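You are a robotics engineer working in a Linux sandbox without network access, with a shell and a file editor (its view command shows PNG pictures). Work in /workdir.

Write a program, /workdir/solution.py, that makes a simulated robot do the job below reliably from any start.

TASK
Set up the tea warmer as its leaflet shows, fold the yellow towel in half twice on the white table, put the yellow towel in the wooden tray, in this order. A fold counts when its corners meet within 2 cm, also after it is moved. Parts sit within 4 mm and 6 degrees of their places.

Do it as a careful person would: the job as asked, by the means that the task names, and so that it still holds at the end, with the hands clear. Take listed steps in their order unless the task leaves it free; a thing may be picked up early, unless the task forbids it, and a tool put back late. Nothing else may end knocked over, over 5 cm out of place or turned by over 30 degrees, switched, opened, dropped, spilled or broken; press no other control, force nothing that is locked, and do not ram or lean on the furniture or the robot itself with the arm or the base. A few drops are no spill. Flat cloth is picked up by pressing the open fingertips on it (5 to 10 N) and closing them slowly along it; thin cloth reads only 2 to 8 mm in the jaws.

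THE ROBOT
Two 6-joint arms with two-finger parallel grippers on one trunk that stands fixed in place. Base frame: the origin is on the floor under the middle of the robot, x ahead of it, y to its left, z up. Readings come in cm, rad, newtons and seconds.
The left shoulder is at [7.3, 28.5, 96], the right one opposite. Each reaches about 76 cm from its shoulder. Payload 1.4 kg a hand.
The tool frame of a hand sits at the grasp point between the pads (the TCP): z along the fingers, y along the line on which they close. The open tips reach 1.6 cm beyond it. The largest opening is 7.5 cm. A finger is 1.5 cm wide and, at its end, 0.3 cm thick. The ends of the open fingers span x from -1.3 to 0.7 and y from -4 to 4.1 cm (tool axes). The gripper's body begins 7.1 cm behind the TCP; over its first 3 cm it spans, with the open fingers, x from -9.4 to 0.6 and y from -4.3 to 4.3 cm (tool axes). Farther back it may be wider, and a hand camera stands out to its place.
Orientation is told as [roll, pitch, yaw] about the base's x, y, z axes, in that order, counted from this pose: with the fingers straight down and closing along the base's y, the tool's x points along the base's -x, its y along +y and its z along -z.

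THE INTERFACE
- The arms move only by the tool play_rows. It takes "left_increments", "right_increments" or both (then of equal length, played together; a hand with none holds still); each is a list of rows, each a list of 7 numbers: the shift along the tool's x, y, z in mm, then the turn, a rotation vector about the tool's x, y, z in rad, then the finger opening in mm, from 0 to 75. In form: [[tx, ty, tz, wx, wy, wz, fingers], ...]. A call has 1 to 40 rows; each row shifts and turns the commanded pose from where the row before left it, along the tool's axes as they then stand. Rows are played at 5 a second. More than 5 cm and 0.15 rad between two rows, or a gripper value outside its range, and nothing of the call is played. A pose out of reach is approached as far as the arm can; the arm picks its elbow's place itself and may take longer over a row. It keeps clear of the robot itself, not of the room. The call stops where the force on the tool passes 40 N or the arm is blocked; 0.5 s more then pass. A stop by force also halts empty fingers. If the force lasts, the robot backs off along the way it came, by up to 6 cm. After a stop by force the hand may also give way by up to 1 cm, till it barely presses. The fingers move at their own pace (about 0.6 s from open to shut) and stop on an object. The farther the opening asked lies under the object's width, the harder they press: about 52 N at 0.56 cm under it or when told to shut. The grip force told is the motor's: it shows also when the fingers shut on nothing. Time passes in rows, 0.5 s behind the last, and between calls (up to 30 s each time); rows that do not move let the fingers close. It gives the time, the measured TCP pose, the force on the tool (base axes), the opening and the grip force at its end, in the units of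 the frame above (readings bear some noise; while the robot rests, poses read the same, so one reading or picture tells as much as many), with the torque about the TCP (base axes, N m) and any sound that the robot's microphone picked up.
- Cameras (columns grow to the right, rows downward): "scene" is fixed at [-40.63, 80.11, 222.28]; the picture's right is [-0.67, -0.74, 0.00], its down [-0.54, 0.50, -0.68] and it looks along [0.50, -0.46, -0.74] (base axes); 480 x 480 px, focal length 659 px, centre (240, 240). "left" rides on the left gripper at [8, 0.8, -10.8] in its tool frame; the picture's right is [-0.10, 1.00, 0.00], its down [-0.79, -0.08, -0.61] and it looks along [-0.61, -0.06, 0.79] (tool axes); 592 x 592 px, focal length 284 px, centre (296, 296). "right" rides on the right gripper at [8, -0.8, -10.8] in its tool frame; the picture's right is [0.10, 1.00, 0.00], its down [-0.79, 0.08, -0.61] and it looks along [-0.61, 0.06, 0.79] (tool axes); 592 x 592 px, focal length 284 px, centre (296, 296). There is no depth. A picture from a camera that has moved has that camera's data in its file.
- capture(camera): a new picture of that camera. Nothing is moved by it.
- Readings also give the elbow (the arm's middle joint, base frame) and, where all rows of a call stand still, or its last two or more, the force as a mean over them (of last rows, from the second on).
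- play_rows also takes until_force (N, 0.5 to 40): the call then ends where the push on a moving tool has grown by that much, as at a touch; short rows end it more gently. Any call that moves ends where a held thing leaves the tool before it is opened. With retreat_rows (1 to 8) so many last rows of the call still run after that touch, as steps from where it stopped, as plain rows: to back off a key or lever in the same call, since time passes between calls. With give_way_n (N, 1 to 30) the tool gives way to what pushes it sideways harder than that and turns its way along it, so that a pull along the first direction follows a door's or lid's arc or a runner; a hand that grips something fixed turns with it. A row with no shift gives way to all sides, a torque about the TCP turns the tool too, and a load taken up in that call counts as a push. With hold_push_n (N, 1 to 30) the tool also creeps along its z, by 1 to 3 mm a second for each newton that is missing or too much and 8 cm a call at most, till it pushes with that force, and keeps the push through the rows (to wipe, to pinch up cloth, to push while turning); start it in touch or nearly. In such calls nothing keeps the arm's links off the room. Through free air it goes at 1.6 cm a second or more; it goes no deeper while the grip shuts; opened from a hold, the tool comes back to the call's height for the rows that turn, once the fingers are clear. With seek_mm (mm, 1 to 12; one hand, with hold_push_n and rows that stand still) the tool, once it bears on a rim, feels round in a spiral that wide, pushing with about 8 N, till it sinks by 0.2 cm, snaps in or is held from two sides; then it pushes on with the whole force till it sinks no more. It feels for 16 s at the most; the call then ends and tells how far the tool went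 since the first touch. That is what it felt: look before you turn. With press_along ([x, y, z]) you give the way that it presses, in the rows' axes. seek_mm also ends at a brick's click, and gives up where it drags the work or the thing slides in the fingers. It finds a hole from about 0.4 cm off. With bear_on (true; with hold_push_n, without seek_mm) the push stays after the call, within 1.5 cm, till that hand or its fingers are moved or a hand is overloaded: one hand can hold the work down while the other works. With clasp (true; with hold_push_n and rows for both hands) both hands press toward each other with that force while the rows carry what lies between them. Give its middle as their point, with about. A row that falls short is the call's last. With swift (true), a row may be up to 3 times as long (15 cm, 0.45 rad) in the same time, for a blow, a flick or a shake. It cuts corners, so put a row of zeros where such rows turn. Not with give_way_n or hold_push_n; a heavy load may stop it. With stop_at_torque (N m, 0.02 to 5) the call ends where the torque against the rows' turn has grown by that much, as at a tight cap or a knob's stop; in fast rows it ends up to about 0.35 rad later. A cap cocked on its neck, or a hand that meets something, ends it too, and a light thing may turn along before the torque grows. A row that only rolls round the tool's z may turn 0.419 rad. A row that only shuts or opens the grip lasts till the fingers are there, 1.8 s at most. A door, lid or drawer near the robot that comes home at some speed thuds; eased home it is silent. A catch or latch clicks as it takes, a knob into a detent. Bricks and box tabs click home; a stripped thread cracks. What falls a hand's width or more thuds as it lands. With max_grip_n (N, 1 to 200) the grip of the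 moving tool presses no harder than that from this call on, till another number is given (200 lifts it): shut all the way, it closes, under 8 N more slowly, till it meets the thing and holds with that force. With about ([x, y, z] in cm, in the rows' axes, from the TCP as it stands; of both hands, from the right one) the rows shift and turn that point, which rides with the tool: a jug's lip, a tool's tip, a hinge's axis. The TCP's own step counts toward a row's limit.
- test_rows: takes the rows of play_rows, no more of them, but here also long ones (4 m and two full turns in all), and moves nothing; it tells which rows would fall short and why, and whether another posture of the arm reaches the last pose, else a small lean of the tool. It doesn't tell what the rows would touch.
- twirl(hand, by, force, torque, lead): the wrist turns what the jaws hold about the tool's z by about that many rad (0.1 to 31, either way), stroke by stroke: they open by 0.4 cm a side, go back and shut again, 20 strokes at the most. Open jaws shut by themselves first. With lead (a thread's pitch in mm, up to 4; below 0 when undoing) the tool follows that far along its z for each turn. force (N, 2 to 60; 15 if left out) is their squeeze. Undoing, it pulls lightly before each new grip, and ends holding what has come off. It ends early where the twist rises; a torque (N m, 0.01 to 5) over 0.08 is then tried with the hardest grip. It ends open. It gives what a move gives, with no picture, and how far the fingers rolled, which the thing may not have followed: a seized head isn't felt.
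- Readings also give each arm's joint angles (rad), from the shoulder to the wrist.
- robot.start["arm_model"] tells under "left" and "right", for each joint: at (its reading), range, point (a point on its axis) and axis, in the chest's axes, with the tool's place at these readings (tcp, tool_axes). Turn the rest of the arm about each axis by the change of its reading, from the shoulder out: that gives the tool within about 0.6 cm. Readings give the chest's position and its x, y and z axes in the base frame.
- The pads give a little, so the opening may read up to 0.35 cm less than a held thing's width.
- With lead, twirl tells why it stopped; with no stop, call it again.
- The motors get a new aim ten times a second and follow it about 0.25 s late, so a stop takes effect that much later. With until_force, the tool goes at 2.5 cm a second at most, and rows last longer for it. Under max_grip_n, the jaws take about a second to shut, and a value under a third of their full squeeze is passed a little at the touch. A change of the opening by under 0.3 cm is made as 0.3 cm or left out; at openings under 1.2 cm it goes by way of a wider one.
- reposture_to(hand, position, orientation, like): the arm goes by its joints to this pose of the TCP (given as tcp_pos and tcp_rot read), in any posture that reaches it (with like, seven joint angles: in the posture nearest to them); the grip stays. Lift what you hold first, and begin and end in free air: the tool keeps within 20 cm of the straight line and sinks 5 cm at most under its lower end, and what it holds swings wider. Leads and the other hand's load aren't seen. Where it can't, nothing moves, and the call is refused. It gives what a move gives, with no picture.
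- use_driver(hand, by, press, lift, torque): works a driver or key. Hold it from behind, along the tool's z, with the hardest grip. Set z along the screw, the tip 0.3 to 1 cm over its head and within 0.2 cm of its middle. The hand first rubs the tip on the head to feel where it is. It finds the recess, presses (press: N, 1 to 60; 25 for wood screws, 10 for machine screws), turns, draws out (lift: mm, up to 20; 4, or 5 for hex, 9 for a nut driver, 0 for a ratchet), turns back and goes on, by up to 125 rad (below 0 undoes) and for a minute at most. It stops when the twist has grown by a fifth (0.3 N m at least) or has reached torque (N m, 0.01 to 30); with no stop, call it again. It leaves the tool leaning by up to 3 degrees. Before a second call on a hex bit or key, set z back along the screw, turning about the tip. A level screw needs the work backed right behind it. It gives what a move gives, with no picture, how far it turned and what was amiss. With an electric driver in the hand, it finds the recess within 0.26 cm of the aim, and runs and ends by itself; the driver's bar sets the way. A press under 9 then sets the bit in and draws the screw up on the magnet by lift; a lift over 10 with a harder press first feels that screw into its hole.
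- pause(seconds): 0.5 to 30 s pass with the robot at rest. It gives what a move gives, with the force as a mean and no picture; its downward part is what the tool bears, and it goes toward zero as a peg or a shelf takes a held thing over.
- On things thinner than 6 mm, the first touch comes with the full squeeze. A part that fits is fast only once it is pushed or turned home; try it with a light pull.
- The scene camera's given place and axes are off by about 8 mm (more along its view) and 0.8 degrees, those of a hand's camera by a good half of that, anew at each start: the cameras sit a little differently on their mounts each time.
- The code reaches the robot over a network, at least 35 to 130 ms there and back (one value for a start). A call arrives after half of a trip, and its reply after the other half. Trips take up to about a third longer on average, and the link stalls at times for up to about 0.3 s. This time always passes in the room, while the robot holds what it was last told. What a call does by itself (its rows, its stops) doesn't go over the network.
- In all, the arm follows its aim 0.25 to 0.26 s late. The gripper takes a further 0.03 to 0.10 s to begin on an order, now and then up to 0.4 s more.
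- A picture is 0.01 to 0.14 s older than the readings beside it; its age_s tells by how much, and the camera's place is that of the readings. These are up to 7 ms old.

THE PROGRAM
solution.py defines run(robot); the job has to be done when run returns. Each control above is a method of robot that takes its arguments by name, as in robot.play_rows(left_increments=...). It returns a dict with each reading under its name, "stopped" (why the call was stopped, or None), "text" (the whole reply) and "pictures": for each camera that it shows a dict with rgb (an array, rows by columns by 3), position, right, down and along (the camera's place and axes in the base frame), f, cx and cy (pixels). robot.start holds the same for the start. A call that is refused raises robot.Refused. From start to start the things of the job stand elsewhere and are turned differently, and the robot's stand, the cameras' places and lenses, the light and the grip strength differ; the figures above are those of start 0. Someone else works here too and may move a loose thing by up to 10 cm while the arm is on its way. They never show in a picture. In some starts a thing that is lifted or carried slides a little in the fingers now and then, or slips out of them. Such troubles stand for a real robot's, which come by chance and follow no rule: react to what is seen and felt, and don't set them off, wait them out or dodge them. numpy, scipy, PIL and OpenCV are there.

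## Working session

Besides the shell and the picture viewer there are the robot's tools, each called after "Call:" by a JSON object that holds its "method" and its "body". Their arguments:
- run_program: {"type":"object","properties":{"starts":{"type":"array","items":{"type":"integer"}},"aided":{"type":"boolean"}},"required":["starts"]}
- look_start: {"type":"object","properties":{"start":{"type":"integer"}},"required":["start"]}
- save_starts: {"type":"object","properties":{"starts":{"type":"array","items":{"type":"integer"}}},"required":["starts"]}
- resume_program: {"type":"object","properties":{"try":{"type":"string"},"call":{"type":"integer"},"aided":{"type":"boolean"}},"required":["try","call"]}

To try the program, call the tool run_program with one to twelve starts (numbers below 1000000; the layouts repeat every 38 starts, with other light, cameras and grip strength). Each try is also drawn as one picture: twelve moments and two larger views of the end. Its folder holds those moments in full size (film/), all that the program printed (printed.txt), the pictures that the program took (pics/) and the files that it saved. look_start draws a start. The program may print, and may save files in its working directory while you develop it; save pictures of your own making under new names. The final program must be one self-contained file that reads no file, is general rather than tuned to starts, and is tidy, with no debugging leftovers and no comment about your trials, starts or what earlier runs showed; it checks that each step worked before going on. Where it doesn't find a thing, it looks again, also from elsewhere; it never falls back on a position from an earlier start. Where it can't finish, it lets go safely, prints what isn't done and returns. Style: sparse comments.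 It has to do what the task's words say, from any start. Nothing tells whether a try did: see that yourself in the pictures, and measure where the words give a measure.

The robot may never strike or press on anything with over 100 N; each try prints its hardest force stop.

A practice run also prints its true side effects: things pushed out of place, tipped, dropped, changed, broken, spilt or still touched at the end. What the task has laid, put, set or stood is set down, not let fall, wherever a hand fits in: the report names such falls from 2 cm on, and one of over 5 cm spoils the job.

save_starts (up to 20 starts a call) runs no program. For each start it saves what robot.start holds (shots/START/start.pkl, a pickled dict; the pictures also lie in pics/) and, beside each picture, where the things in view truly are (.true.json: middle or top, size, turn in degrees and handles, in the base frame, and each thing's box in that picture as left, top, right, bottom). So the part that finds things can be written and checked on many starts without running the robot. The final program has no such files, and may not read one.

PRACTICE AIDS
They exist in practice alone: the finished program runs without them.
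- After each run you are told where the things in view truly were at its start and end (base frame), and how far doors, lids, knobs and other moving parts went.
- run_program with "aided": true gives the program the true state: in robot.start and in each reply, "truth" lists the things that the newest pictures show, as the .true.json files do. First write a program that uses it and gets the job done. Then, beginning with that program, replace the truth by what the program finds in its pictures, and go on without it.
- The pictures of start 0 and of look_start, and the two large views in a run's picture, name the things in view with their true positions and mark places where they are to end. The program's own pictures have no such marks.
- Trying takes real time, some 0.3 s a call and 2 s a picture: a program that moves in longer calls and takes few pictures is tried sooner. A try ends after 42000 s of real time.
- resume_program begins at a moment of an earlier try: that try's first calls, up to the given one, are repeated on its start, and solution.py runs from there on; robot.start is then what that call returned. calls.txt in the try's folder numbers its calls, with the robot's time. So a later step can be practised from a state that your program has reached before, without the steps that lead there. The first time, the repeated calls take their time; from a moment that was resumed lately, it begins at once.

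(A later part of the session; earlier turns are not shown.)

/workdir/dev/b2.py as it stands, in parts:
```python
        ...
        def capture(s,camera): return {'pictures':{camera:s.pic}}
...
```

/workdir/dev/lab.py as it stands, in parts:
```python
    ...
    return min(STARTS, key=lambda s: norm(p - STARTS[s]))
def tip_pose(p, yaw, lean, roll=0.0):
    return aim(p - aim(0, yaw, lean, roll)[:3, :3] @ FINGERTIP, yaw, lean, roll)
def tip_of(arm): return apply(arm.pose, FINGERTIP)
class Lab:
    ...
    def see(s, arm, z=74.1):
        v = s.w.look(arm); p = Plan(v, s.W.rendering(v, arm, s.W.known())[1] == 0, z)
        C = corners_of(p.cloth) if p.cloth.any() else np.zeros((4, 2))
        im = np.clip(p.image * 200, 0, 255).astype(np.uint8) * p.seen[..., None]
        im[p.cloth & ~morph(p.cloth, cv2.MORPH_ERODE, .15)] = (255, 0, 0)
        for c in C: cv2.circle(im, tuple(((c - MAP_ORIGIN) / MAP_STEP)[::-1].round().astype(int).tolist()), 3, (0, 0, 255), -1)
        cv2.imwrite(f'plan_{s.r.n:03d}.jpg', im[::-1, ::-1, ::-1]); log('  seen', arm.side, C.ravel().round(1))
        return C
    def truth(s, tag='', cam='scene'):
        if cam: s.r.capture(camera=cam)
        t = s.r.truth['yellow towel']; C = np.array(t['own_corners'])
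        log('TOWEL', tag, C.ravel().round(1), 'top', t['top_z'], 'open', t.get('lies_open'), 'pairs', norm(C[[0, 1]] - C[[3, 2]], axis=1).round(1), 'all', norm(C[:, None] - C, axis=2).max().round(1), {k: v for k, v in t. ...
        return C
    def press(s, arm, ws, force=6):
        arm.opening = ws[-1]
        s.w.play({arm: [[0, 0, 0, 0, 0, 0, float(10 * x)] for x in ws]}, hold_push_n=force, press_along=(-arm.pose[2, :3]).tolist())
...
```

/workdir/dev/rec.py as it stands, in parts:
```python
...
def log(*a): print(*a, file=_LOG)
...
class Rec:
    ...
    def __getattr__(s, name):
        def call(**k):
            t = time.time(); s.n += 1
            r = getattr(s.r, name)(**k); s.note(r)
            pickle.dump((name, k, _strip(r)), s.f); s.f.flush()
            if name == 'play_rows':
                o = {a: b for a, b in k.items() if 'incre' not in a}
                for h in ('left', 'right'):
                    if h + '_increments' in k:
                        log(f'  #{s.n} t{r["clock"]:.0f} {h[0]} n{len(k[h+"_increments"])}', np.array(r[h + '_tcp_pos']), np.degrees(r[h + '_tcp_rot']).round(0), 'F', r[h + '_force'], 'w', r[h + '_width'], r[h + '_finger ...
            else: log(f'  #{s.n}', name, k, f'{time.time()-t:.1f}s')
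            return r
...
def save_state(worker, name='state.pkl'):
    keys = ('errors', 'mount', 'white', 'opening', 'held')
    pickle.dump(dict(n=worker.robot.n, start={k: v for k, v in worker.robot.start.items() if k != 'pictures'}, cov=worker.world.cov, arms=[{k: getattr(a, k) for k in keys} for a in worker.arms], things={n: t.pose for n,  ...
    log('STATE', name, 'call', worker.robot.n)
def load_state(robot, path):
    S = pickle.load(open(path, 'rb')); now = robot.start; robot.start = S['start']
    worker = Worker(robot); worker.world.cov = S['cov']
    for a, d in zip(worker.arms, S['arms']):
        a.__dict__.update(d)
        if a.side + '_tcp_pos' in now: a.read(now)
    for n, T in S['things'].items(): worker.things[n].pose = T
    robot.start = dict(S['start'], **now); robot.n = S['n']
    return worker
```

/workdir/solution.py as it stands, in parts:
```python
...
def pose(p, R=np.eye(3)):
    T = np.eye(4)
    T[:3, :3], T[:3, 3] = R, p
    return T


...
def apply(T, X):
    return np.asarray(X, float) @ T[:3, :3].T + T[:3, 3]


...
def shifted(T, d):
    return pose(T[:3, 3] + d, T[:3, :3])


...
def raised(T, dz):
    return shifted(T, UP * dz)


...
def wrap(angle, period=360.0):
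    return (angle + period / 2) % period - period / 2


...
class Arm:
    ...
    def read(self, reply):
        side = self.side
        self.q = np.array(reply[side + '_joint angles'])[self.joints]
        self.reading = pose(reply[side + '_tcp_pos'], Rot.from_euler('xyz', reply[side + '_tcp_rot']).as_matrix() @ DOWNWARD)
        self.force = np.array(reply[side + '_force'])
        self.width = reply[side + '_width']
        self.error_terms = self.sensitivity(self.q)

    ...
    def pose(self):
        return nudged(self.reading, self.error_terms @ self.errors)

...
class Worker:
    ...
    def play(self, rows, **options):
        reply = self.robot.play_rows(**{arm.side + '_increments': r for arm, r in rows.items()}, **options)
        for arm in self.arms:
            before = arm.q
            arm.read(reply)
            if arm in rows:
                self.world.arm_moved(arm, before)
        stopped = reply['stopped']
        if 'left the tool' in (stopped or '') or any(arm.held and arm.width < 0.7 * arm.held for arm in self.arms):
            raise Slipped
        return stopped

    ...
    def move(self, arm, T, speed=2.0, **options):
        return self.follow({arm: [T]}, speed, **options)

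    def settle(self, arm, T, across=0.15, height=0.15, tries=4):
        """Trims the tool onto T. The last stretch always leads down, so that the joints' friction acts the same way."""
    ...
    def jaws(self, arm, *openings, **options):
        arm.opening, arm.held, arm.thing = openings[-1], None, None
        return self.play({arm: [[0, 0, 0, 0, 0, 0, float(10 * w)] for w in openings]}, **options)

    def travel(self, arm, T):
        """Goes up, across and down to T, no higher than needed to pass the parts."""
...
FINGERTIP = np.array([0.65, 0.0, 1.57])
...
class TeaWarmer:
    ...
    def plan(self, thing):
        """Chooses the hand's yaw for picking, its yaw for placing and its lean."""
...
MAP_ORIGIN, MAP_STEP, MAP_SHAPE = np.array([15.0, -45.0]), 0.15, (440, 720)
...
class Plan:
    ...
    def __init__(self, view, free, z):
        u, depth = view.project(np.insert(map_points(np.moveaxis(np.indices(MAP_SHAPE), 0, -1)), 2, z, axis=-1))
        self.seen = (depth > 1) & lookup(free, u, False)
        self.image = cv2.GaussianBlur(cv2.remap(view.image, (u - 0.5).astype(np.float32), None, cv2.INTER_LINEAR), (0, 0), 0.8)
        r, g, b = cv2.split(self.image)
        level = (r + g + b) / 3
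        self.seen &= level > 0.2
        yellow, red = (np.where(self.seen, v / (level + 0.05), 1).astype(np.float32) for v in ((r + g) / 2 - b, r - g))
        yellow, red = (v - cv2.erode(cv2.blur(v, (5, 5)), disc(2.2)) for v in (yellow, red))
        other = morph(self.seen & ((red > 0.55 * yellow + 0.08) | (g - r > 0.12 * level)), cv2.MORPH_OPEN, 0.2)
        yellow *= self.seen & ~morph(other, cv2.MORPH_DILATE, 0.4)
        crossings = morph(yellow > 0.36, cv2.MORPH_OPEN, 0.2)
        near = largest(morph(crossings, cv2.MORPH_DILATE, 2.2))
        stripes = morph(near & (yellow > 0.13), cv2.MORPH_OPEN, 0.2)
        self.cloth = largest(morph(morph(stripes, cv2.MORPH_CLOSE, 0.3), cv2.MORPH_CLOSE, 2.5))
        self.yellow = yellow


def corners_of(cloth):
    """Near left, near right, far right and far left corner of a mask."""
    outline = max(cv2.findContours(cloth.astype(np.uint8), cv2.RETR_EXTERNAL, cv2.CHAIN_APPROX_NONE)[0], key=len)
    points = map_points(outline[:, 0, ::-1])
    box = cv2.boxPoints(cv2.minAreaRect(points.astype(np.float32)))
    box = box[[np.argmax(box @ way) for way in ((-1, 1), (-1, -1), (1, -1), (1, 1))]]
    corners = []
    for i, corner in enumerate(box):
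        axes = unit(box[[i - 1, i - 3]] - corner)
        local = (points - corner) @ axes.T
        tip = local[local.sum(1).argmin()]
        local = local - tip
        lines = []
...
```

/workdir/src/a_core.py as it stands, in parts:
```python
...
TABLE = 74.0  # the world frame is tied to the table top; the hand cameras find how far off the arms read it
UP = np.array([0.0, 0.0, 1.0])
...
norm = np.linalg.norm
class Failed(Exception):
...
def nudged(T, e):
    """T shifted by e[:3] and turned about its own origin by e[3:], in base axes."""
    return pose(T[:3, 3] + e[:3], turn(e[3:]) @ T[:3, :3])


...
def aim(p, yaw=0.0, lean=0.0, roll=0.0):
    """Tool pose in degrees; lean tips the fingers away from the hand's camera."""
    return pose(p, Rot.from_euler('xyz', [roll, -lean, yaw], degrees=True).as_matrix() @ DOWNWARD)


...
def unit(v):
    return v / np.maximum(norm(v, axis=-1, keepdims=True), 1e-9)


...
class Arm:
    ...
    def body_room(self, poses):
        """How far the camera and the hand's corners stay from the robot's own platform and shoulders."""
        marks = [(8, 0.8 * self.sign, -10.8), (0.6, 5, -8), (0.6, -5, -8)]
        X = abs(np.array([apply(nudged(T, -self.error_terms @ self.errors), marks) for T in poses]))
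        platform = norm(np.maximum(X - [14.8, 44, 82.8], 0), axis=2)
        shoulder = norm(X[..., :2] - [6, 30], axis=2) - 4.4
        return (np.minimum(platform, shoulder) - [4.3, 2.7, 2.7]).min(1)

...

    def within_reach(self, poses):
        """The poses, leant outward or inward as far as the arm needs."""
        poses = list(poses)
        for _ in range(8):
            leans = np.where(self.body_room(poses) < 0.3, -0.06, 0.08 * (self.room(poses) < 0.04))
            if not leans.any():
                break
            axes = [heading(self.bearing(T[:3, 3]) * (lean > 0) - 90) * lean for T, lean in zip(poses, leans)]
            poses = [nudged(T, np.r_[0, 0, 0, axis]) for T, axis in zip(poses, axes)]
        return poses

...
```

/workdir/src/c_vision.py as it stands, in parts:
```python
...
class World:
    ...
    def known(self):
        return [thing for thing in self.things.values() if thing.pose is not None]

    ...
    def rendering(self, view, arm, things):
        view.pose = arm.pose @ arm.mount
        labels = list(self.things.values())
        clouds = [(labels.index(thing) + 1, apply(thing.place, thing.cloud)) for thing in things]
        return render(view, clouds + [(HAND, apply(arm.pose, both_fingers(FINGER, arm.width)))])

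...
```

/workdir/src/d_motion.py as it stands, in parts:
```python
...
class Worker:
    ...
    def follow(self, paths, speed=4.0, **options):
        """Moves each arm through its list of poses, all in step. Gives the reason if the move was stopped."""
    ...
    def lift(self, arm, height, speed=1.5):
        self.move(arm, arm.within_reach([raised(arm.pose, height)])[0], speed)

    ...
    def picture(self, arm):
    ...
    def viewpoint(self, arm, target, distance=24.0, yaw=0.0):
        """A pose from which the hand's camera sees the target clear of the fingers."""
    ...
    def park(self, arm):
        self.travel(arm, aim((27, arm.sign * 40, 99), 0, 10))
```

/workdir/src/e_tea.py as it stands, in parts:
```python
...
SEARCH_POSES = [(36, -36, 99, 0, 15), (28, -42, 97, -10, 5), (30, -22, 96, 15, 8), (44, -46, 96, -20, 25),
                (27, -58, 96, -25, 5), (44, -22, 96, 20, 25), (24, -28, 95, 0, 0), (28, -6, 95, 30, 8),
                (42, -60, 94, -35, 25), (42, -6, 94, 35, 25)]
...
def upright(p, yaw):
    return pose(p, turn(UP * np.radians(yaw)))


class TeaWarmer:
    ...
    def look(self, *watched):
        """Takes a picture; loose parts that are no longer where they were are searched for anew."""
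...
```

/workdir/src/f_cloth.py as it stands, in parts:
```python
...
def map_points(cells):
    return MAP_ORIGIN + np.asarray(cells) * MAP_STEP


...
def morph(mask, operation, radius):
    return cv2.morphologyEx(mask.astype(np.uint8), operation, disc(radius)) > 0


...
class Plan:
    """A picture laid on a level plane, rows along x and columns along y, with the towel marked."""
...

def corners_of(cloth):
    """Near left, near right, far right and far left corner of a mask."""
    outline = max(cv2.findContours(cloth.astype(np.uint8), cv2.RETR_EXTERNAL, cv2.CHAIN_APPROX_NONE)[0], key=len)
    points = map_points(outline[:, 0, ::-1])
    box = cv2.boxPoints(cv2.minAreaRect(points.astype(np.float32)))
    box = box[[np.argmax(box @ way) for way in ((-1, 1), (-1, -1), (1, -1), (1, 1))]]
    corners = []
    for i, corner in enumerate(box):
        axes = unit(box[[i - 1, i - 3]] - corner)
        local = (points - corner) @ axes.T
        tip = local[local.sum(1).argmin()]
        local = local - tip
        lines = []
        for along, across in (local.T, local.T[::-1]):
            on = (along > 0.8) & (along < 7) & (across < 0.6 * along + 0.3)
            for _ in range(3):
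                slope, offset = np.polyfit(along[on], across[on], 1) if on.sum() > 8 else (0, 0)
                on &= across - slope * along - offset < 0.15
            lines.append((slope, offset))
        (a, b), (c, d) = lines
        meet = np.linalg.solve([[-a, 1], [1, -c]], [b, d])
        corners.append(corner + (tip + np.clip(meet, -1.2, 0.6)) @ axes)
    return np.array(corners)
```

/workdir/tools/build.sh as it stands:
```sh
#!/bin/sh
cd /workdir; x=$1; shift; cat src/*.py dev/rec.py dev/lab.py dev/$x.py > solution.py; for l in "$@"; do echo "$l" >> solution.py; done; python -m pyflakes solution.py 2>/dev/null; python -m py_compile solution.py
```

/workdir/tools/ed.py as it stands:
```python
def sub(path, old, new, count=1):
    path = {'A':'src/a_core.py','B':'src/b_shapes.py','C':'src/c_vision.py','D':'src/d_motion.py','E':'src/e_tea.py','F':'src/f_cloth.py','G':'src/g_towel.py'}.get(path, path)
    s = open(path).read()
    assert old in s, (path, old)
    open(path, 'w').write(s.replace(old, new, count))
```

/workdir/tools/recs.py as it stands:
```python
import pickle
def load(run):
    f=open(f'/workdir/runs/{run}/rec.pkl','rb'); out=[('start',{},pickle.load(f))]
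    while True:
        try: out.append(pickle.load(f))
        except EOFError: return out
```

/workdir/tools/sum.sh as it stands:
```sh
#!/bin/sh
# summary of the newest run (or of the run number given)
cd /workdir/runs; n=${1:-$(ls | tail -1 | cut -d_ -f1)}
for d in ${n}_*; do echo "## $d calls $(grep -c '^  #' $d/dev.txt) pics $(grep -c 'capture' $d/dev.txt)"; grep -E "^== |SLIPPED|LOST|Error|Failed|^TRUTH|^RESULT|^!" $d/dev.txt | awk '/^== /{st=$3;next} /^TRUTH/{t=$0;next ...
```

View /workdir/view/m.png

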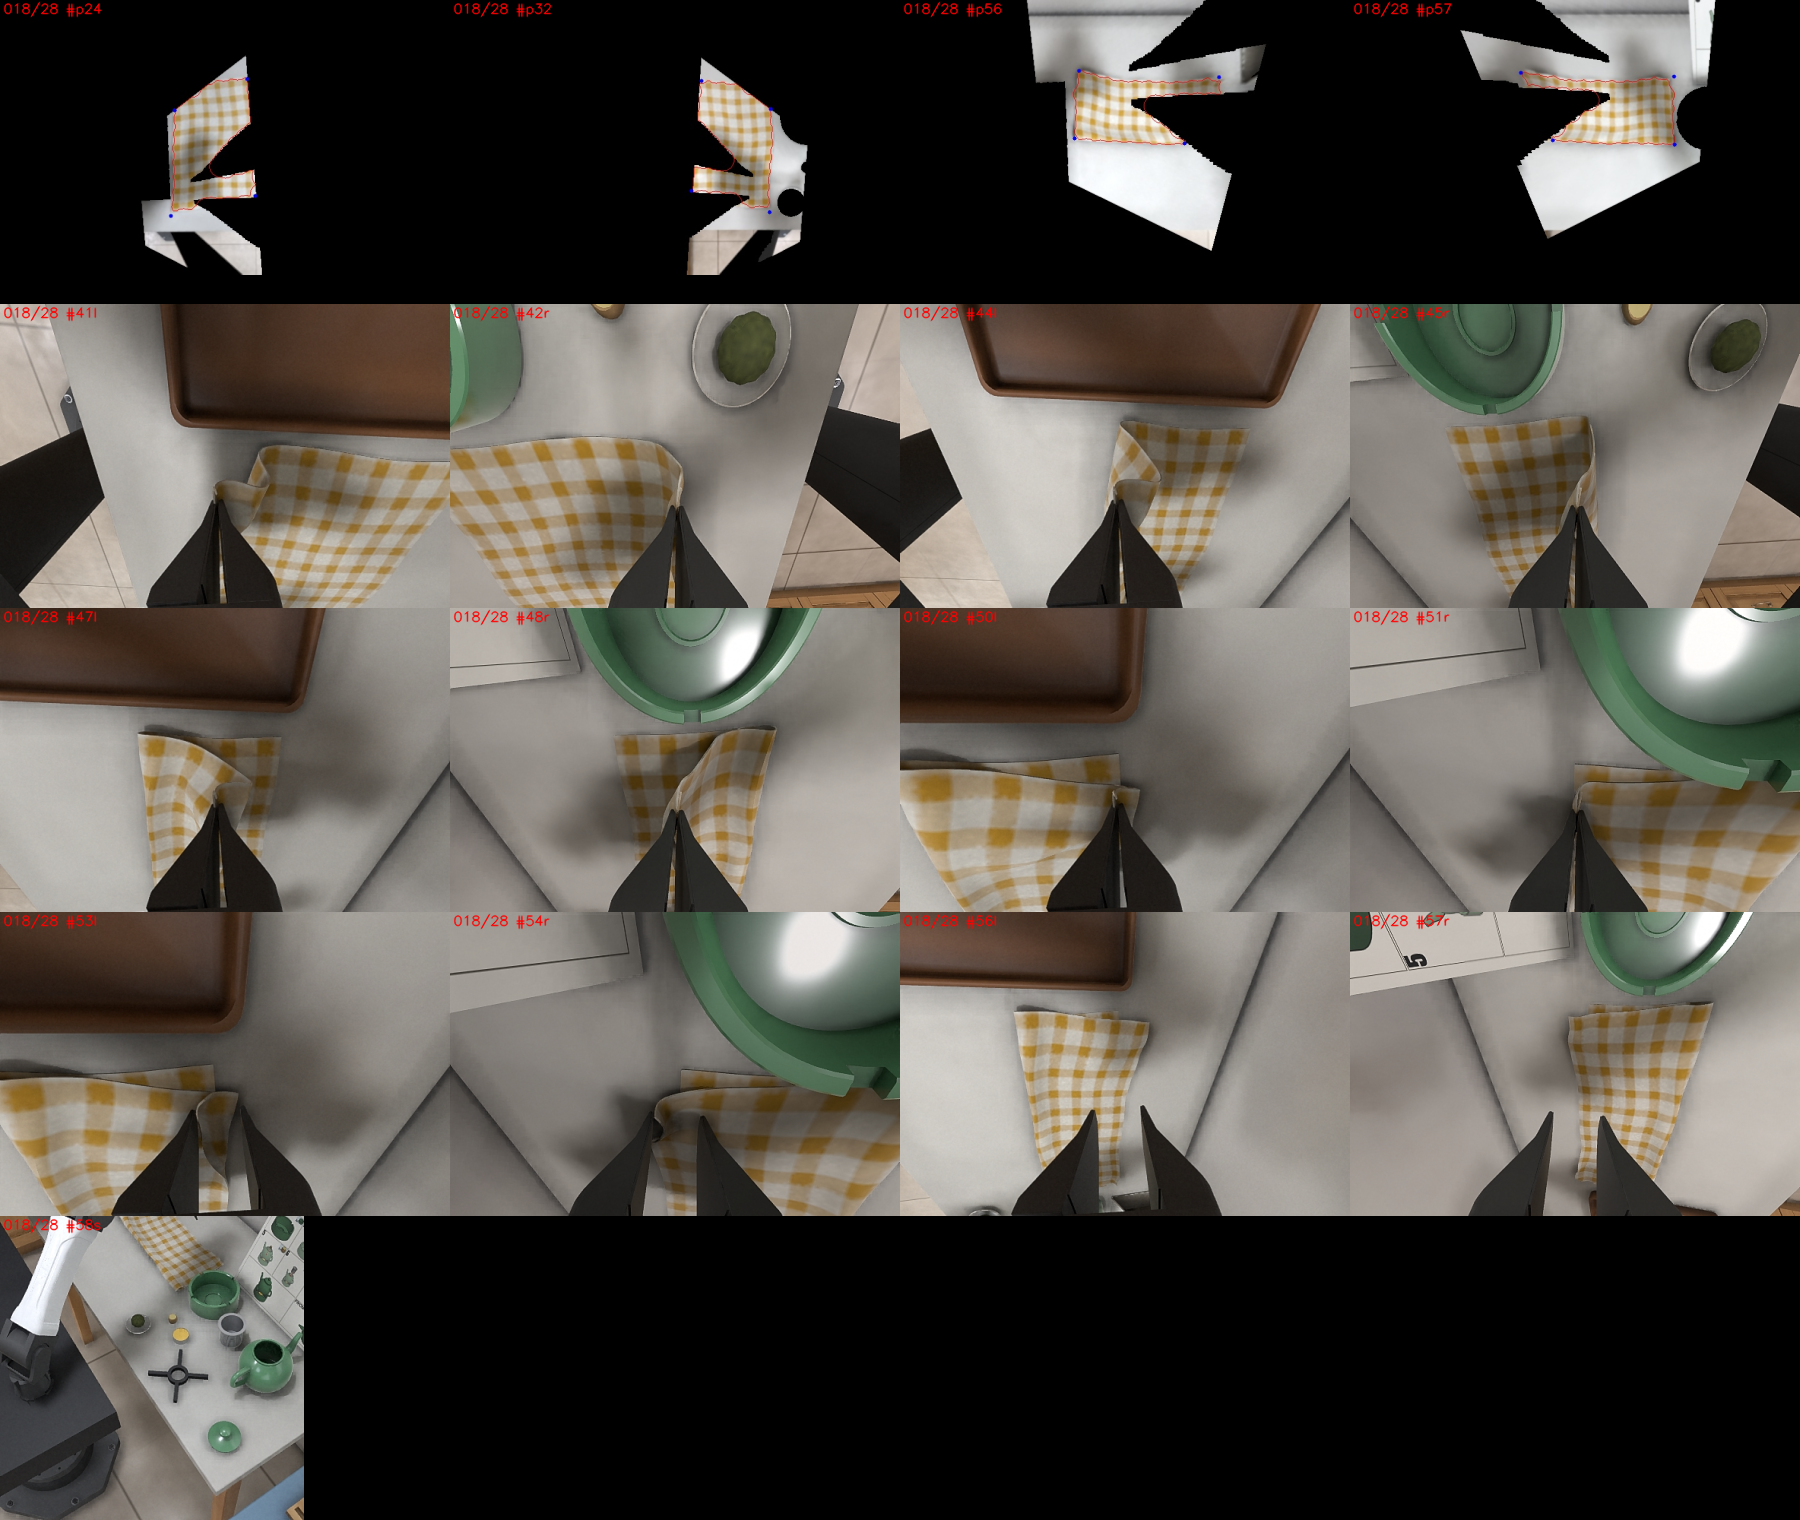

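```bash
cd /workdir && python - <<'EOF'
import sys; sys.path.insert(0,'tools')
from ed import sub
sub('F', '''        self.yellow = yellow
''', '''        self.yellow = yellow

    def at(self, mask, points):
        cells = np.round((points - MAP_ORIGIN) / MAP_STEP).astype(int)
        return mask[tuple(np.moveaxis(np.clip(cells, 0, np.array(MAP_SHAPE) - 1), -1, 0))]

    def edge(self, point, outward, half=2.0, span=7.0):
        """How far outward of the point the cloth ends; None where that is hidden."""
        steps = np.arange(-span, span, 0.1)
        lines = point + np.arange(-half, half + 0.1, 0.25)[:, None, None] * outward[::-1] * [1, -1] + steps[:, None] * outward
        cloth, seen = self.at(self.cloth, lines), self.at(self.seen, lines)
        last = len(steps) - 1 - cloth[:, ::-1].argmax(1)
        ends = [steps[j] for i, j in enumerate(last) if j < len(steps) - 6 and seen[i, max(j - 3, 0):j + 6].all()]
        return np.percentile(ends, 70) + 0.05 if len(ends) > 4 else None
''')
sub('D', '''        if 'left the tool' in (stopped or '') or any(arm.held and arm.width < 0.7 * arm.held for arm in self.arms):''',
         '''        if any(arm.held and (arm.width < 0.7 * arm.held or 'left the tool' in (stopped or '')) for arm in self.arms):''')
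sub('dev/lab.py', "        return C\n    def truth", "        s.plan = p\n        return C\n    def truth")
sub('dev/rec.py', "S = pickle.load(open(path, 'rb'))", "import base64, zlib; S = pickle.loads(zlib.decompress(base64.b64decode(path)))")
sub('dev/rec.py', "o = {a: b for a, b in k.items() if 'incre' not in a}", "o = {a: b for a, b in k.items() if 'incre' not in a and a != 'press_along'}")
sub('dev/rec.py', "r['stopped'] or ''", "(r['stopped'] or '')[:75]")
EOF
cat > tools/emb.py <<'EOF'
import sys,zlib,base64
print('STATE=%r'%base64.b64encode(zlib.compress(open('/workdir/runs/'+sys.argv[1],'rb').read())).decode())
EOF
cat > tools/rb.sh <<'EOF'
#!/bin/sh
# rb.sh xN run/state.pkl [lines]
cd /workdir; x=$1; st=$2; shift; shift; tools/build.sh $x "$@"; python tools/emb.py $st >> solution.py
EOF
chmod +x tools/rb.sh
cat >> dev/lab.py <<'EOF'
    def pinch2(s, arm, e, out, inset, opening, force, lean, shift=0.0, z=74.0, rate=2.5, yaw=None):
        """e: point on the edge; out: outward direction; inset of the inner finger."""
        w = s.w; out3 = np.r_[out, 0]
        if yaw is None: yaw = wrap(np.degrees(np.arctan2(out[1], out[0])) + 90 + arm.sign * 30, 180) - arm.sign * 30
        def T(e): return tip_pose(np.r_[e - out * (inset - opening / 2), z], yaw, lean)
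        arm.opening = opening
        w.travel(arm, raised(T(e), 4)); s.see(arm, z + .1); d = s.plan.edge(e, out); log('   edge', d)
        e = e + out * (d or 0)
        w.move(arm, raised(T(e), 1.6), 2.0); w.settle(arm, raised(T(e), 0.7), 0.2, 0.3, 2)
        s.press(arm, [opening] * 5, force); t0 = tip_of(arm)
        n = int(opening * rate); step = arm.pose[:3, :3].T @ (-out3 * shift * opening / 2 / n * 10)
        rows = [[*map(float, step), 0, 0, 0, float(x * 10)] for x in np.linspace(opening, 0, n + 1)[1:]] + [[0] * 7] * 2
        arm.opening = 0.0
        for _ in range(3):
            if not w.play({arm: rows}, hold_push_n=force, press_along=(-arm.pose[2, :3]).tolist()): break
            rows = [[0] * 6 + [float(x * 10)] for x in np.linspace(arm.width, 0, int(arm.width * rate) + 2)[1:]] + [[0] * 7] * 2
        s.info = f'touch {t0 - apply(T(e), FINGERTIP)} moved {(tip_of(arm) - t0).round(1)} width {arm.width}'
        return e
EOF
cat > dev/x7.py <<'EOF'
V = [(3, 2.6, 6, 0, 0), (3, 3.6, 6, 0, 0), (4.5, 3.5, 6, 0, 0), (4.5, 5.2, 6, 0, 0), (2, 2.6, 6, 0, 0), (3, 3.6, 6, -11, 0), (3, 3.6, 9, 0, 0), (3, 3.6, 3, 0, 0), (4.5, 3.5, 6, -11, 0), (3, 3.6, 6, 0, 1), (4.5, 3.5, 6, 0, 1), (3, 2.2, 6, 0, 1)]
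def run(robot):
    robot = Rec(robot)
    try:
        lab = Lab(robot, load_state(robot, STATE)); w = lab.w; L, R = lab.L, lab.R
        e = np.array([32.0, 13.]); out = np.array([-1., 0])
        for i, (op, inset, f, lean, sh) in enumerate(V):
            e[1] = (14, 9, 4)[i % 3]
            e = lab.pinch2(L, e, out, inset, op, f, lean, sh); T = L.pose
            st = w.move(L, raised(T, 4), 1.0); robot.capture(camera='left')
            log('RESULT', robot.n, (op, inset, f, lean, sh), lab.info, 'lifted', L.width, st or '', 'top', robot.truth['yellow towel']['top_z'])
            w.move(L, shifted(T, [1.5, 0, .5]), 1.0); w.jaws(L, 1, 2, 3, 3); w.move(L, shifted(T, [1.5, 0, 5]), 1.5)
    except Exception:
        log(traceback.format_exc()); print(traceback.format_exc()[-150:])
EOF
tools/rb.sh x7 018_start28/state.pkl; grep STATE runs/018_start28/dev.txt
```

```text
STATE state.pkl call 22
STATE state2.pkl call 58
```

Call:
{"method": "resume_program", "body": {"try": "018_start28", "call": 22, "aided": true}}

```text
start 28: the program ran to its end; ended at 252 s after 137 calls; force stops 0; side effects: none; picture: runs/019_start28/film.png
truly, at the start (base frame, cm): green tea warmer middle [52.1, -23.1, 76.5], turned -2.0 degrees; tealight middle [39.2, -28.3, 74.8], turned -104.0 degrees; cross grate middle [33.0, -36.8, 74.6], turned -38.0 degrees; green teapot middle [48.8, -46.8, 78.4], turned -179.0 degrees; ginger piece middle [40.3, -22.8, 74.8], turned -74.0 degrees; steel infuser middle [48.6, -35.1, 77.0], turned -87.0 degrees; blooming tea ball middle [32.7, -19.6, 76.0], turned -103.0 degrees; green teapot lid middle [33.0, -54.1, 75.9], turned -5.0 degrees; yellow towel middle [46.5, 2.9, 74.1], its own corners [[30.4, 21.2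, 74.2], [31.6, -15.0, 74.3], [61.7, -14.9, 74.1], [60.5, 21.4, 74.1]], 100% lying open; white table top [51.5, -8.0, 74.0], turned -90.0 degrees; towel tray top [46.7, 33.0, 74.5], turned 2.0 degrees; little dish middle [32.7, -19.6, 74.6], turned -103.0 degrees; wooden tray middle [46.7, 33.0, 75.2], turned 2.0 degrees
truly, at the end (base frame, cm): green tea warmer middle [52.1, -23.1, 76.5], turned -2.0 degrees; tealight middle [39.2, -28.3, 74.8], turned -104.0 degrees; cross grate middle [33.0, -36.8, 74.6], turned -38.0 degrees; green teapot middle [48.8, -46.8, 78.4], turned -179.0 degrees; ginger piece middle [40.3, -22.8, 74.8], turned -74.0 degrees; steel infuser middle [48.6, -35.1, 77.0], turned -87.0 degrees; blooming tea ball middle [32.7, -19.6, 76.0], turned -103.0 degrees; green teapot lid middle [33.0, -54.1, 75.9], turned -5.0 degrees; yellow towel middle [41.5, 3.4, 74.3], its own corners [[24.5, 12.0, 74.1], [27.6, -12.1, 74.2], [57.4, -12.7, 74.1], [51.7, 22.6, 74.1]], 85% lying open; white table top [51.5, -8.0, 74.0], turned -90.0 degrees; little dish middle [32.7, -19.6, 74.6], turned -103.0 degrees; wooden tray middle [46.7, 33.0, 75.2], turned 2.0 degrees; lower tree half middle [40.5, -76.1, 78.7], turned -90.0 degrees; teapot leaflet middle [68.9, -38.0, 85.4], turned -90.0 degrees
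```

```bash
cd /workdir; d=runs/$(ls runs | tail -1); echo $d; grep -E "RESULT|Error|left the tool" $d/dev.txt | cut -c1-200; python tools/pm.py 6 300 146,60,446,360 $(basename $d):$(grep RESULT $d/dev.txt | awk '{print $2}' | paste -sd,)
```

```text
runs/019_start28
  #28 t49 l n9 [32.44 13.16 75.92] [  1.   1. -89.] F [0.3, 0.3, -0.4] w 0.39 0.0 {'hold_push_n': 6} stopped in row 6 (left hand): the held thing left the tool; the commanded p  8.2s
RESULT 31 (3, 2.6, 6, 0, 0) touch [-0.01 -0.02  0.39] moved [0.4 0.1 0.1] width 0.0 lifted 0.0  top 74.3
  #40 t64 l n9 [33.76  7.86 75.93] [  1.   0. -89.] F [-0.1, -0.4, -0.1] w 0.46 0.2 {'hold_push_n': 6} stopped in row 6 (left hand): the held thing left the tool; the commanded p  8.2s
RESULT 43 (3, 3.6, 6, 0, 0) touch [ 0.   -0.1   0.39] moved [ 0.2 -0.   0.1] width 0.18 lifted 0.18  top 78.6
RESULT 54 (4.5, 3.5, 6, 0, 0) touch [-0.06 -0.08  0.32] moved [ 0.8 -0.1 -0. ] width 0.23 lifted 0.23  top 77.5
  #63 t98 l n13 [32.21 13.21 75.89] [  1.   1. -88.] F [-0.5, 0.3, 0.3] w 0.76 0.1 {'hold_push_n': 6} stopped in row 9 (left hand): the held thing left the tool; the commanded p  14.1s
RESULT 66 (4.5, 5.2, 6, 0, 0) touch [-0.07  0.    0.43] moved [0.2 0.2 0. ] width 0.21 lifted 0.21  top 78.3
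RESULT 77 (2, 2.6, 6, 0, 0) touch [0.08 0.01 0.41] moved [0.4 0.  0. ] width 0.16 lifted 0.16  top 78.1
RESULT 89 (3, 3.6, 6, -11, 0) touch [0.2  0.12 0.68] moved [-0.1  0.1 -0. ] width 0.0 lifted 0.0  top 76.7
RESULT 100 (3, 3.6, 9, 0, 0) touch [ 0.06 -0.01  0.37] moved [ 0.8 -0.  -0. ] width 0.25 lifted 0.25  top 78.9
RESULT 111 (3, 3.6, 3, 0, 0) touch [ 0.01 -0.13  0.45] moved [-0.1  0.   0. ] width 0.3 lifted 0.28  top 80.1
  #120 t197 l n13 [31.61  2.9  76.07] [  3.  12. -88.] F [-0.4, 0.6, 0.1] w 0.83 0.0 {'hold_push_n': 6} stopped in row 9 (left hand): the held thing left the tool; the commanded p  11.4s
RESULT 123 (4.5, 3.5, 6, -11, 0) touch [0.05 0.04 0.59] moved [0.8 0.  0. ] width 0.23 lifted 0.23  top 77.5
RESULT 134 (3, 3.6, 6, 0, 1) touch [-0.01 -0.04  0.4 ] moved [ 1.   0.1 -0. ] width 0.23 lifted 0.23  top 79.7
RESULT 145 (4.5, 3.5, 6, 0, 1) touch [ 0.11 -0.17  0.36] moved [ 1.7  0.2 -0. ] width 0.28 lifted 0.28  top 79.7
RESULT 156 (3, 2.2, 6, 0, 1) touch [ 0.02 -0.11  0.35] moved [ 1.1  0.1 -0.1] width 0.28 lifted 0.25  top 77.8
```

View /workdir/view/m.png

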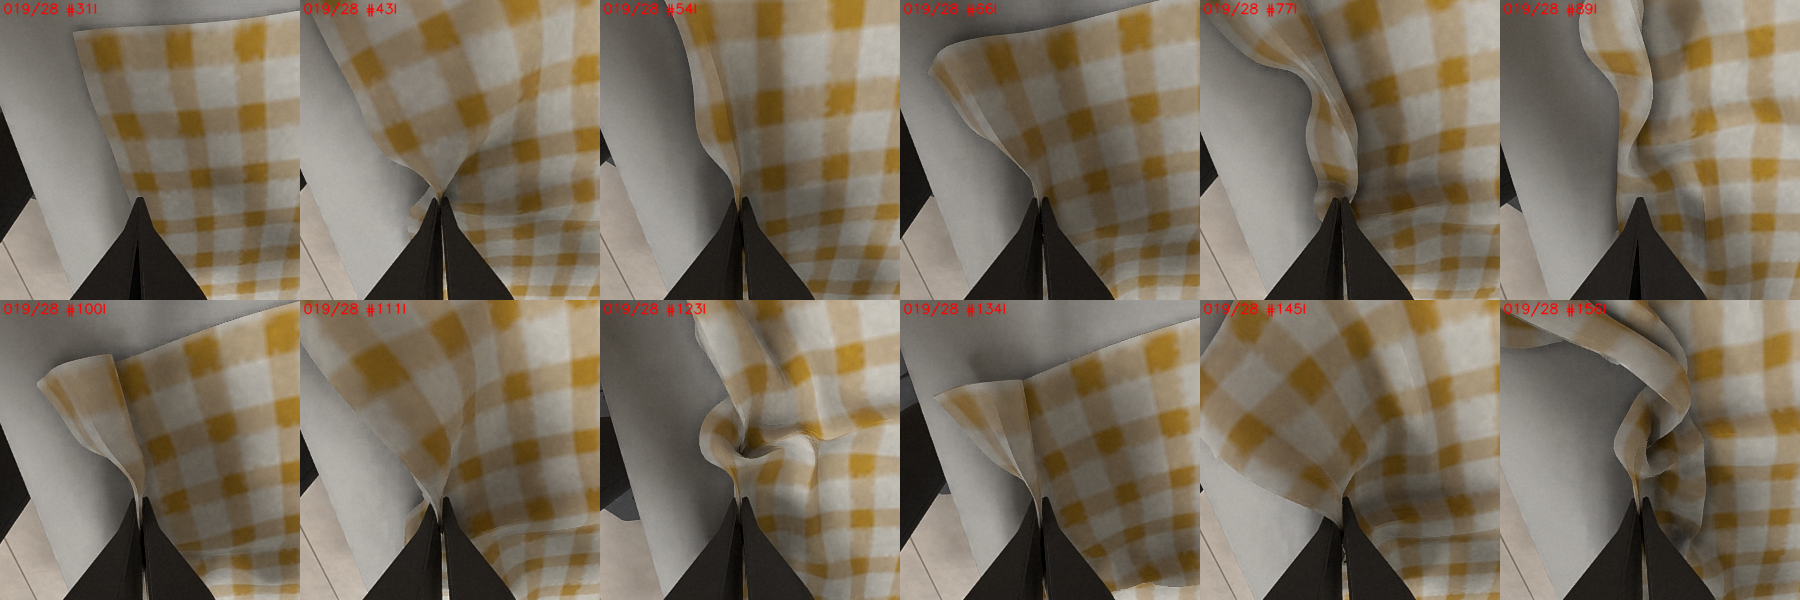

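```bash
cd /workdir && python - <<'EOF'
import sys; sys.path.insert(0,'tools')
from ed import sub
sub('A', "    def within_reach(self, poses):\n", "    def within_reach(self, poses, pivot=np.zeros(3)):\n")
sub('A', "            poses = [nudged(T, np.r_[0, 0, 0, axis]) for T, axis in zip(poses, axes)]\n",
         "            poses = [nudged(T @ pose(pivot), np.r_[0, 0, 0, axis]) @ pose(-pivot) for T, axis in zip(poses, axes)]\n")
sub('A', "        for _ in range(8):\n            leans", "        for _ in range(10):\n            leans")
s=open('src/f_cloth.py').read()
s=s[:s.index("def corners_of")]
s=s.replace('''        return np.percentile(ends, 70) + 0.05 if len(ends) > 4 else None
''','''        return np.percentile(ends, 70) + 0.05 if len(ends) > 4 else None

    def box(self):
        """Near left, near right, far right and far left corner of the rectangle round the cloth."""
        box = cv2.boxPoints(cv2.minAreaRect(map_points(np.argwhere(self.cloth)).astype(np.float32)))
        return box[[np.argmax(box @ way) for way in ((-1, 1), (-1, -1), (1, -1), (1, 1))]].astype(float)

    def corner(self, corners, i, span=4.0):
        """Corner i of a rough outline as the picture shows it; None where it is hidden."""
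        point, axes = corners[i], unit(corners[i] - corners[[i - 1, i - 3]])
        for _ in range(2):
            beyond = [self.edge(point - 2.6 * other, outward, 2.0, span) for outward, other in (axes, axes[::-1])]
            if None in beyond:
                return None
            point = point + beyond @ axes
        return point
''')
open('src/f_cloth.py','w').write(s.rstrip()+'\n')
EOF
cat > src/g_towel.py <<'EOF'


# ---------------------------------------------------------------- the towel

TOWEL_SEARCH_POSES = [(42, 28, 101, 0, 20), (44, 16, 98, -25, 25), (38, 2, 98, -30, 15), (38, 34, 96, 25, 15),
                      (48, 40, 98, 10, 30), (30, 20, 100, 0, 0)]
# Opening of the fingers, how far inside the edge the inner one presses, and how far ahead the edge lands when let go.
Pinch = namedtuple('Pinch', 'opening inset flap')
ONE_LAYER, TWO_LAYERS, FOUR_LAYERS = Pinch(3.0, 3.5, 3.5), Pinch(4.2, 3.6, 3.6), Pinch(5.0, 4.0, 3.0)


def tip_pose(tip, yaw, lean):
    return aim(tip - aim(0, yaw, lean)[:3, :3] @ FINGERTIP, yaw, lean)


def tip_of(arm):
    return apply(arm.pose, FINGERTIP)


def on_table(p, height=0.0):
    return np.r_[p[:2], TABLE + height]


def bearing_of(v):
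    return np.degrees(np.arctan2(v[1], v[0]))


def arc(start, end, shares, landing):
    """Fingertip places on the way over a fold."""
    rise = 0.45 * norm(end - start)
    return [on_table(start + (end - start) * (0.35 * s + 0.65 * np.sin(np.pi / 2 * s) ** 2), rise * np.sin(np.pi * s) + landing * s)
            for s in shares]


class Towel:
    def __init__(self, worker):
        self.worker, self.world, self.tray = worker, worker.world, worker.things['tray']
        self.left, self.right = worker.arms
        self.corners = None

    # -- seeing

    def see(self, arm, height=0.15):
        view = self.worker.look(arm)
        if arm is self.left and (self.tray.pose is None or self.tray in view.lost and view.sizes[self.tray] > 60):
            self.world.find(view, arm, self.tray, (25, 0), (78, 68))
        plan = Plan(view, self.world.rendering(view, arm, self.world.known())[1] == 0, TABLE + height)
        debug_plan(self, plan)
        return plan

    def find(self):
        arm, largest_area = self.left, 0
        for count, (x, y, z, yaw, lean) in enumerate(TOWEL_SEARCH_POSES):
            if count >= 4 and self.tray.pose is not None and self.corners is not None:
                return
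            self.worker.travel(arm, aim((x, y, z), yaw, lean))
            plan = self.see(arm)
            arm.opening = 0.0
            if plan.cloth.sum() > max(largest_area, 3000):
                self.corners, largest_area = plan.box(), plan.cloth.sum()
        if self.tray.pose is None or self.corners is None:
            raise Failed('cannot find the ' + ('tray' if self.tray.pose is None else 'towel'))

    def survey(self, height=0.15):
        """Measures the towel's outline from above."""
        arm = self.left
        arm.opening = 0.0
        for yaw in (0, -20, 20, 0):
            distance = 14 + 0.65 * norm(self.corners[0] - self.corners[2])
            self.worker.travel(arm, self.worker.viewpoint(arm, on_table(self.corners.mean(0)), distance, yaw))
            plan = self.see(arm, height)
            if plan.cloth.sum() < 3000:
                self.find()
                continue
            self.corners = plan.box()
            corners = [plan.corner(self.corners, i) for i in range(4)]
            if all(corner is not None for corner in corners):
                self.corners = np.array(corners)
                debug_corners(self, 'survey')
                return plan
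        raise Failed('cannot see the whole towel')

    # -- handling

    def hand(self, arm, tips, yaw, lean):
        return arm.within_reach([tip_pose(tip, yaw, lean) for tip in tips], FINGERTIP)

    def close_on(self, arm, edge, outward, pinch, yaw, lean):
        """Presses the open fingertips on the cloth at an edge and shuts them."""
        worker = self.worker
        at = tip_pose(on_table(edge - outward * (pinch.inset - pinch.opening / 2)), yaw, lean)
        worker.move(arm, raised(at, 1.8), 2.0)
        worker.settle(arm, raised(at, 0.9), 0.2, 0.3, 2)
        worker.play({arm: [[0] * 6 + [10 * pinch.opening]] * 6}, hold_push_n=PRESS, press_along=(-arm.pose[2, :3]).tolist())
        touch = tip_of(arm)
        debug_picture(self, arm)
        worker.jaws(arm, *np.linspace(pinch.opening, 0, int(3 * pinch.opening))[1:], 0, 0, max_grip_n=200)
        log('RESULT pinch', arm.side, 'touch', (touch - apply(at, FINGERTIP)).round(1), 'moved', (tip_of(arm) - touch).round(1), 'width', arm.width)
        debug_picture(self, arm)
        return arm.width > 0.1

    def pinch(self, arm, edge, outward, pinch, yaw, lean, corner=None, inset=0.0):
        """Takes hold of an edge near the given place, or that far along it from a corner."""
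        for _ in range(3):
            arm.opening = pinch.opening
            self.worker.travel(arm, self.hand(arm, [on_table(edge - outward * 2, 6)], yaw, lean)[0])
            plan = self.see(arm)
            if corner is not None:
                side = outward[::-1] * [1, -1] * arm.sign
                edge = edge + side * ((plan.edge(edge + side * inset - outward * 3, side) or 0))
            beyond = plan.edge(edge, outward)
            log('   edge', edge, beyond)
            if beyond is None:
                return None
            edge = edge + outward * beyond
            if self.close_on(arm, edge, outward, pinch, yaw, lean):
                return edge
            self.worker.lift(arm, 2.5)
        return None

    def let_go(self, arms, forward):
        """Opens the fingers and brushes the pinched edge forward as they leave."""
        for arm in arms:
            arm.opening = 2.0
        self.worker.play({arm: [[0] * 6 + [w] for w in (8, 14, 20, 20)] for arm in arms})
        for arm in arms:
            debug_picture(self, arm)
        steps = np.c_[np.outer((1.5, 2.0), forward), (1.2, 5.0)]
        self.worker.follow({arm: arm.within_reach([shifted(arm.pose, step) for step in steps], FINGERTIP) for arm in arms}, 1.0)

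    def fold_tips(self, start, end, pull):
        back = unit(start - end) * pull
        return [on_table(start, 1.5), on_table(start + back, 2.5)] + arc(start + back, end + back, np.arange(1, 11) / 10, 0.7)

    def plan_first_fold(self):
        """Chooses how far the towel is first drawn toward the robot and how far from the corners the hands hold it."""
        C, best = self.corners, (np.inf, None)
        forward = unit(C[2] + C[3] - C[0] - C[1])
        across = forward[::-1] * [-1, 1]
        for pull in np.linspace(0, norm(C[3] - C[0]) / 2, 6):
            total, grips = pull / 6, {}
            for arm, near, far in ((self.left, 0, 3), (self.right, 1, 2)):
                options = []
                for inset, lean in [(inset, lean) for inset in (3.0, 5.0, 6.5, 8.0, 9.5, 11.0) for lean in (0, -10)]:
                    start, end = C[[near, far]] - across * arm.sign * inset + np.outer((1, -1), forward) * 3
                    yaw = bearing_of(forward) - 90 * arm.sign
                    path = self.hand(arm, self.fold_tips(start, end, pull), yaw, lean)
                    room = self.world.clearance(path, 2.0).min()
                    tilt = np.degrees(np.arccos(-path[-1][2, 2]))
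                    options.append((inset / 2 + max(tilt - 12, 0) / 4 - lean / 20 + 20 * max(1.2 - room, 0), inset, yaw, lean))
                    if room > 1.2:
                        break
                total += min(options)[0]
                grips[arm] = min(options)[1:]
            if total < best[0]:
                best = total, (pull, grips)
        log('RESULT plan', round(best[0], 1), round(best[1][0], 1), np.array(list(best[1][1].values())).ravel())
        return best[1]

    def first_fold(self):
        """Both hands lay the near edge on the far edge."""
        worker, C, pinch = self.worker, self.corners, ONE_LAYER
        pull, grips = self.plan_first_fold()
        forward = unit(C[2] + C[3] - C[0] - C[1])
        sides = {arm: forward[::-1] * [-1, 1] * arm.sign for arm in grips}
        near, far = {self.left: 0, self.right: 1}, {self.left: 3, self.right: 2}
        for arm, (inset, yaw, lean) in grips.items():
            if self.pinch(arm, C[near[arm]] - sides[arm] * inset, -forward, pinch, yaw, lean, near[arm], inset) is None:
                raise Failed('cannot pinch the towel')
            if arm is self.left:
                worker.move(arm, raised(arm.pose, 0.3))
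        debug_corners(self, 'pinched')
        starts = {arm: tip_of(arm)[:2] for arm in grips}

        def ends():
            return {arm: C[far[arm]] - sides[arm] * grips[arm][0] - forward * pinch.flap for arm in grips}

        def go(tips, speed=1.5):
            worker.follow({arm: self.hand(arm, tips[arm], *grips[arm][1:]) for arm in grips}, speed)
            log('   widths', self.left.width, self.right.width)

        go({arm: self.fold_tips(starts[arm], ends()[arm], pull)[:7] for arm in grips})
        C -= forward * pull
        for arm in grips:
            seen = self.see(arm).corner(C, far[arm], 6.0)
            log('   far corner', C[far[arm]], seen)
            C[far[arm]] = C[far[arm]] if seen is None else seen
        debug_corners(self, 'mid')
        go({arm: arc(starts[arm] - forward * pull, ends()[arm], np.arange(6, 11) / 10, 0.7) for arm in grips})
        go({arm: [on_table(ends()[arm], 0.7)] for arm in grips}, 0.5)
        log('RESULT landed', *[(tip_of(arm) - on_table(ends()[arm])).round(1) for arm in grips])
        for arm in grips:
            debug_picture(self, arm)
        self.let_go(list(grips), forward)
        for arm in grips:
            debug_picture(self, arm)
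        C[:2] = (C[:2] + C[:1:-1]) / 2
        worker.park(self.right)

    def second_fold(self):
        """The left hand lays the left edge on the right edge."""
        worker, arm, C, pinch = self.worker, self.left, self.corners, TWO_LAYERS
        left, right = (C[0] + C[3]) / 2, (C[1] + C[2]) / 2
        forward = unit(right - left)
        yaw, options = bearing_of(forward) + 90, []
        for pull in np.arange(0, norm(right - left) / 2 - 1, 2):
            for lean in range(-10, 31, 5):
                path = [tip_pose(tip, yaw, lean) for tip in self.fold_tips(left + forward * 2, right - forward * pinch.flap, pull)]
                trouble = (arm.room(path) < 0.04).sum() + (arm.body_room(path) < 0.8).sum() + (self.world.clearance(path[-4:], 4.0) < 1.5).sum()
                options.append((20 * trouble + pull / 2 + abs(lean - 5) / 2.5, pull, lean))
        _, pull, lean = min(options)
        log('RESULT plan2', np.round(min(options), 1))
        if self.pinch(arm, left, -forward, pinch, yaw, lean) is None:
            raise Failed('cannot pinch the towel')
        start = tip_of(arm)[:2]
        tips = self.fold_tips(start, right - forward * pinch.flap, pull)
        tips[0][2] += 2
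        tips[1][2] += 2.5
        worker.follow({arm: self.hand(arm, tips[:2], yaw, lean)}, 1.5)
        debug_picture(self, arm)
        worker.follow({arm: self.hand(arm, tips[2:7], yaw, lean)}, 1.5)
        C -= forward * pull
        plan = self.see(arm, 0.4)
        for i in (1, 2):
            seen = plan.corner(C, i, 6.0)
            log('   far corner', C[i], seen)
            C[i] = C[i] if seen is None else seen
        debug_corners(self, 'mid2')
        end = (C[1] + C[2]) / 2 - forward * pinch.flap
        worker.follow({arm: self.hand(arm, arc(start - forward * pull, end, np.arange(6, 11) / 10, 1.0), yaw, lean)}, 1.5)
        worker.move(arm, self.hand(arm, [on_table(end, 1.0)], yaw, lean)[0], 0.5)
        log('RESULT landed', (tip_of(arm) - on_table(end)).round(1), arm.width)
        debug_picture(self, arm)
        self.let_go([arm], forward)
        debug_picture(self, arm)
        C[[0, 3]] = (C[[0, 3]] + C[1:3]) / 2


PRESS = 6
EOF
python - <<'EOF'
s=open('/workdir/dev/lab.py').read()
s=s[:s.index("def tip_pose")]+'''def debug_picture(t, arm): t.worker.robot.capture(camera=arm.side)
def debug_plan(t, p):
    im = np.clip(p.image * 200, 0, 255).astype(np.uint8) * p.seen[..., None]
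    im[p.cloth & ~morph(p.cloth, cv2.MORPH_ERODE, .15)] = (255, 0, 0)
    cv2.imwrite(f'plan_{t.worker.robot.n:03d}.jpg', im[::-1, ::-1, ::-1])
def truth_of(t):
    r = t.worker.robot; T = r.truth['yellow towel']; return np.array(T['own_corners']), T
def debug_corners(t, tag):
    C, T = truth_of(t); log('TOWEL', tag, 'mine', t.corners.ravel().round(1), 'true', C.ravel().round(1), 'top', T['top_z'], 'open', T.get('lies_open'))
def result(t, tag):
    C, T = truth_of(t); d = lambda a, b: (C[a] - C[b]).round(1)
    log('RESULT', tag, '#', t.worker.robot.n, '0-3', d(0, 3), '1-2', d(1, 2), *(('0-1', d(0, 1), '3-2', d(3, 2), 'max', norm(C[:, None] - C, axis=2).max().round(1)) if tag != 'fold1' else ()), 'top', T['top_z'], 'open', T.get('lies_open'))
def quick_start(robot):
    """Calibrates the right arm on the loose parts and pretends that the stack stands."""
    w = Worker(robot); w.picture(w.left); w.park(w.left); tea = TeaWarmer(w)
    for x, y, z, yaw, lean in SEARCH_POSES[:3] + [(42, -14, 98, 25, 20), (34, -8, 96, -15, 5)]:
        w.travel(w.right, aim((x, y, z), yaw, lean)); tea.look()
    w.park(w.right); pretend(w); return w
def pretend(w):
    real = w.world.clearance; th = w.things
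    def clearance(*a, **k):
        keep = th['teapot'].pose, th['lid'].pose; c = th['warmer'].pose[:3, 3]
        th['teapot'].pose, th['lid'].pose = upright(c + 5.38 * UP, -135), pose(c + 13.6 * UP)
        r = real(*a, **k); th['teapot'].pose, th['lid'].pose = keep; return r
    w.world.clearance = clearance
'''
open('/workdir/dev/lab.py','w').write(s)
EOF
cat > dev/x8.py <<'EOF'
def run(robot):
    robot = Rec(robot)
    try:
        w = quick_start(robot); t = Towel(w); t.find(); t.survey(); save_state(w)
        t.first_fold(); t.survey(.4); result(t, 'fold1'); save_state(w, 'state1.pkl')
        t.second_fold(); t.survey(.8); result(t, 'fold2'); save_state(w, 'state2.pkl')
    except Exception:
        log(traceback.format_exc()); print(traceback.format_exc()[-100:])
EOF
sed -i 's/grep -E "^== /grep -E "^STATE|^== /' tools/sum.sh; sed -i 's/substr(\$0,1,200)/substr($0,1,170)/' tools/sum.sh; tools/build.sh x8
```

```text
(no output)
```

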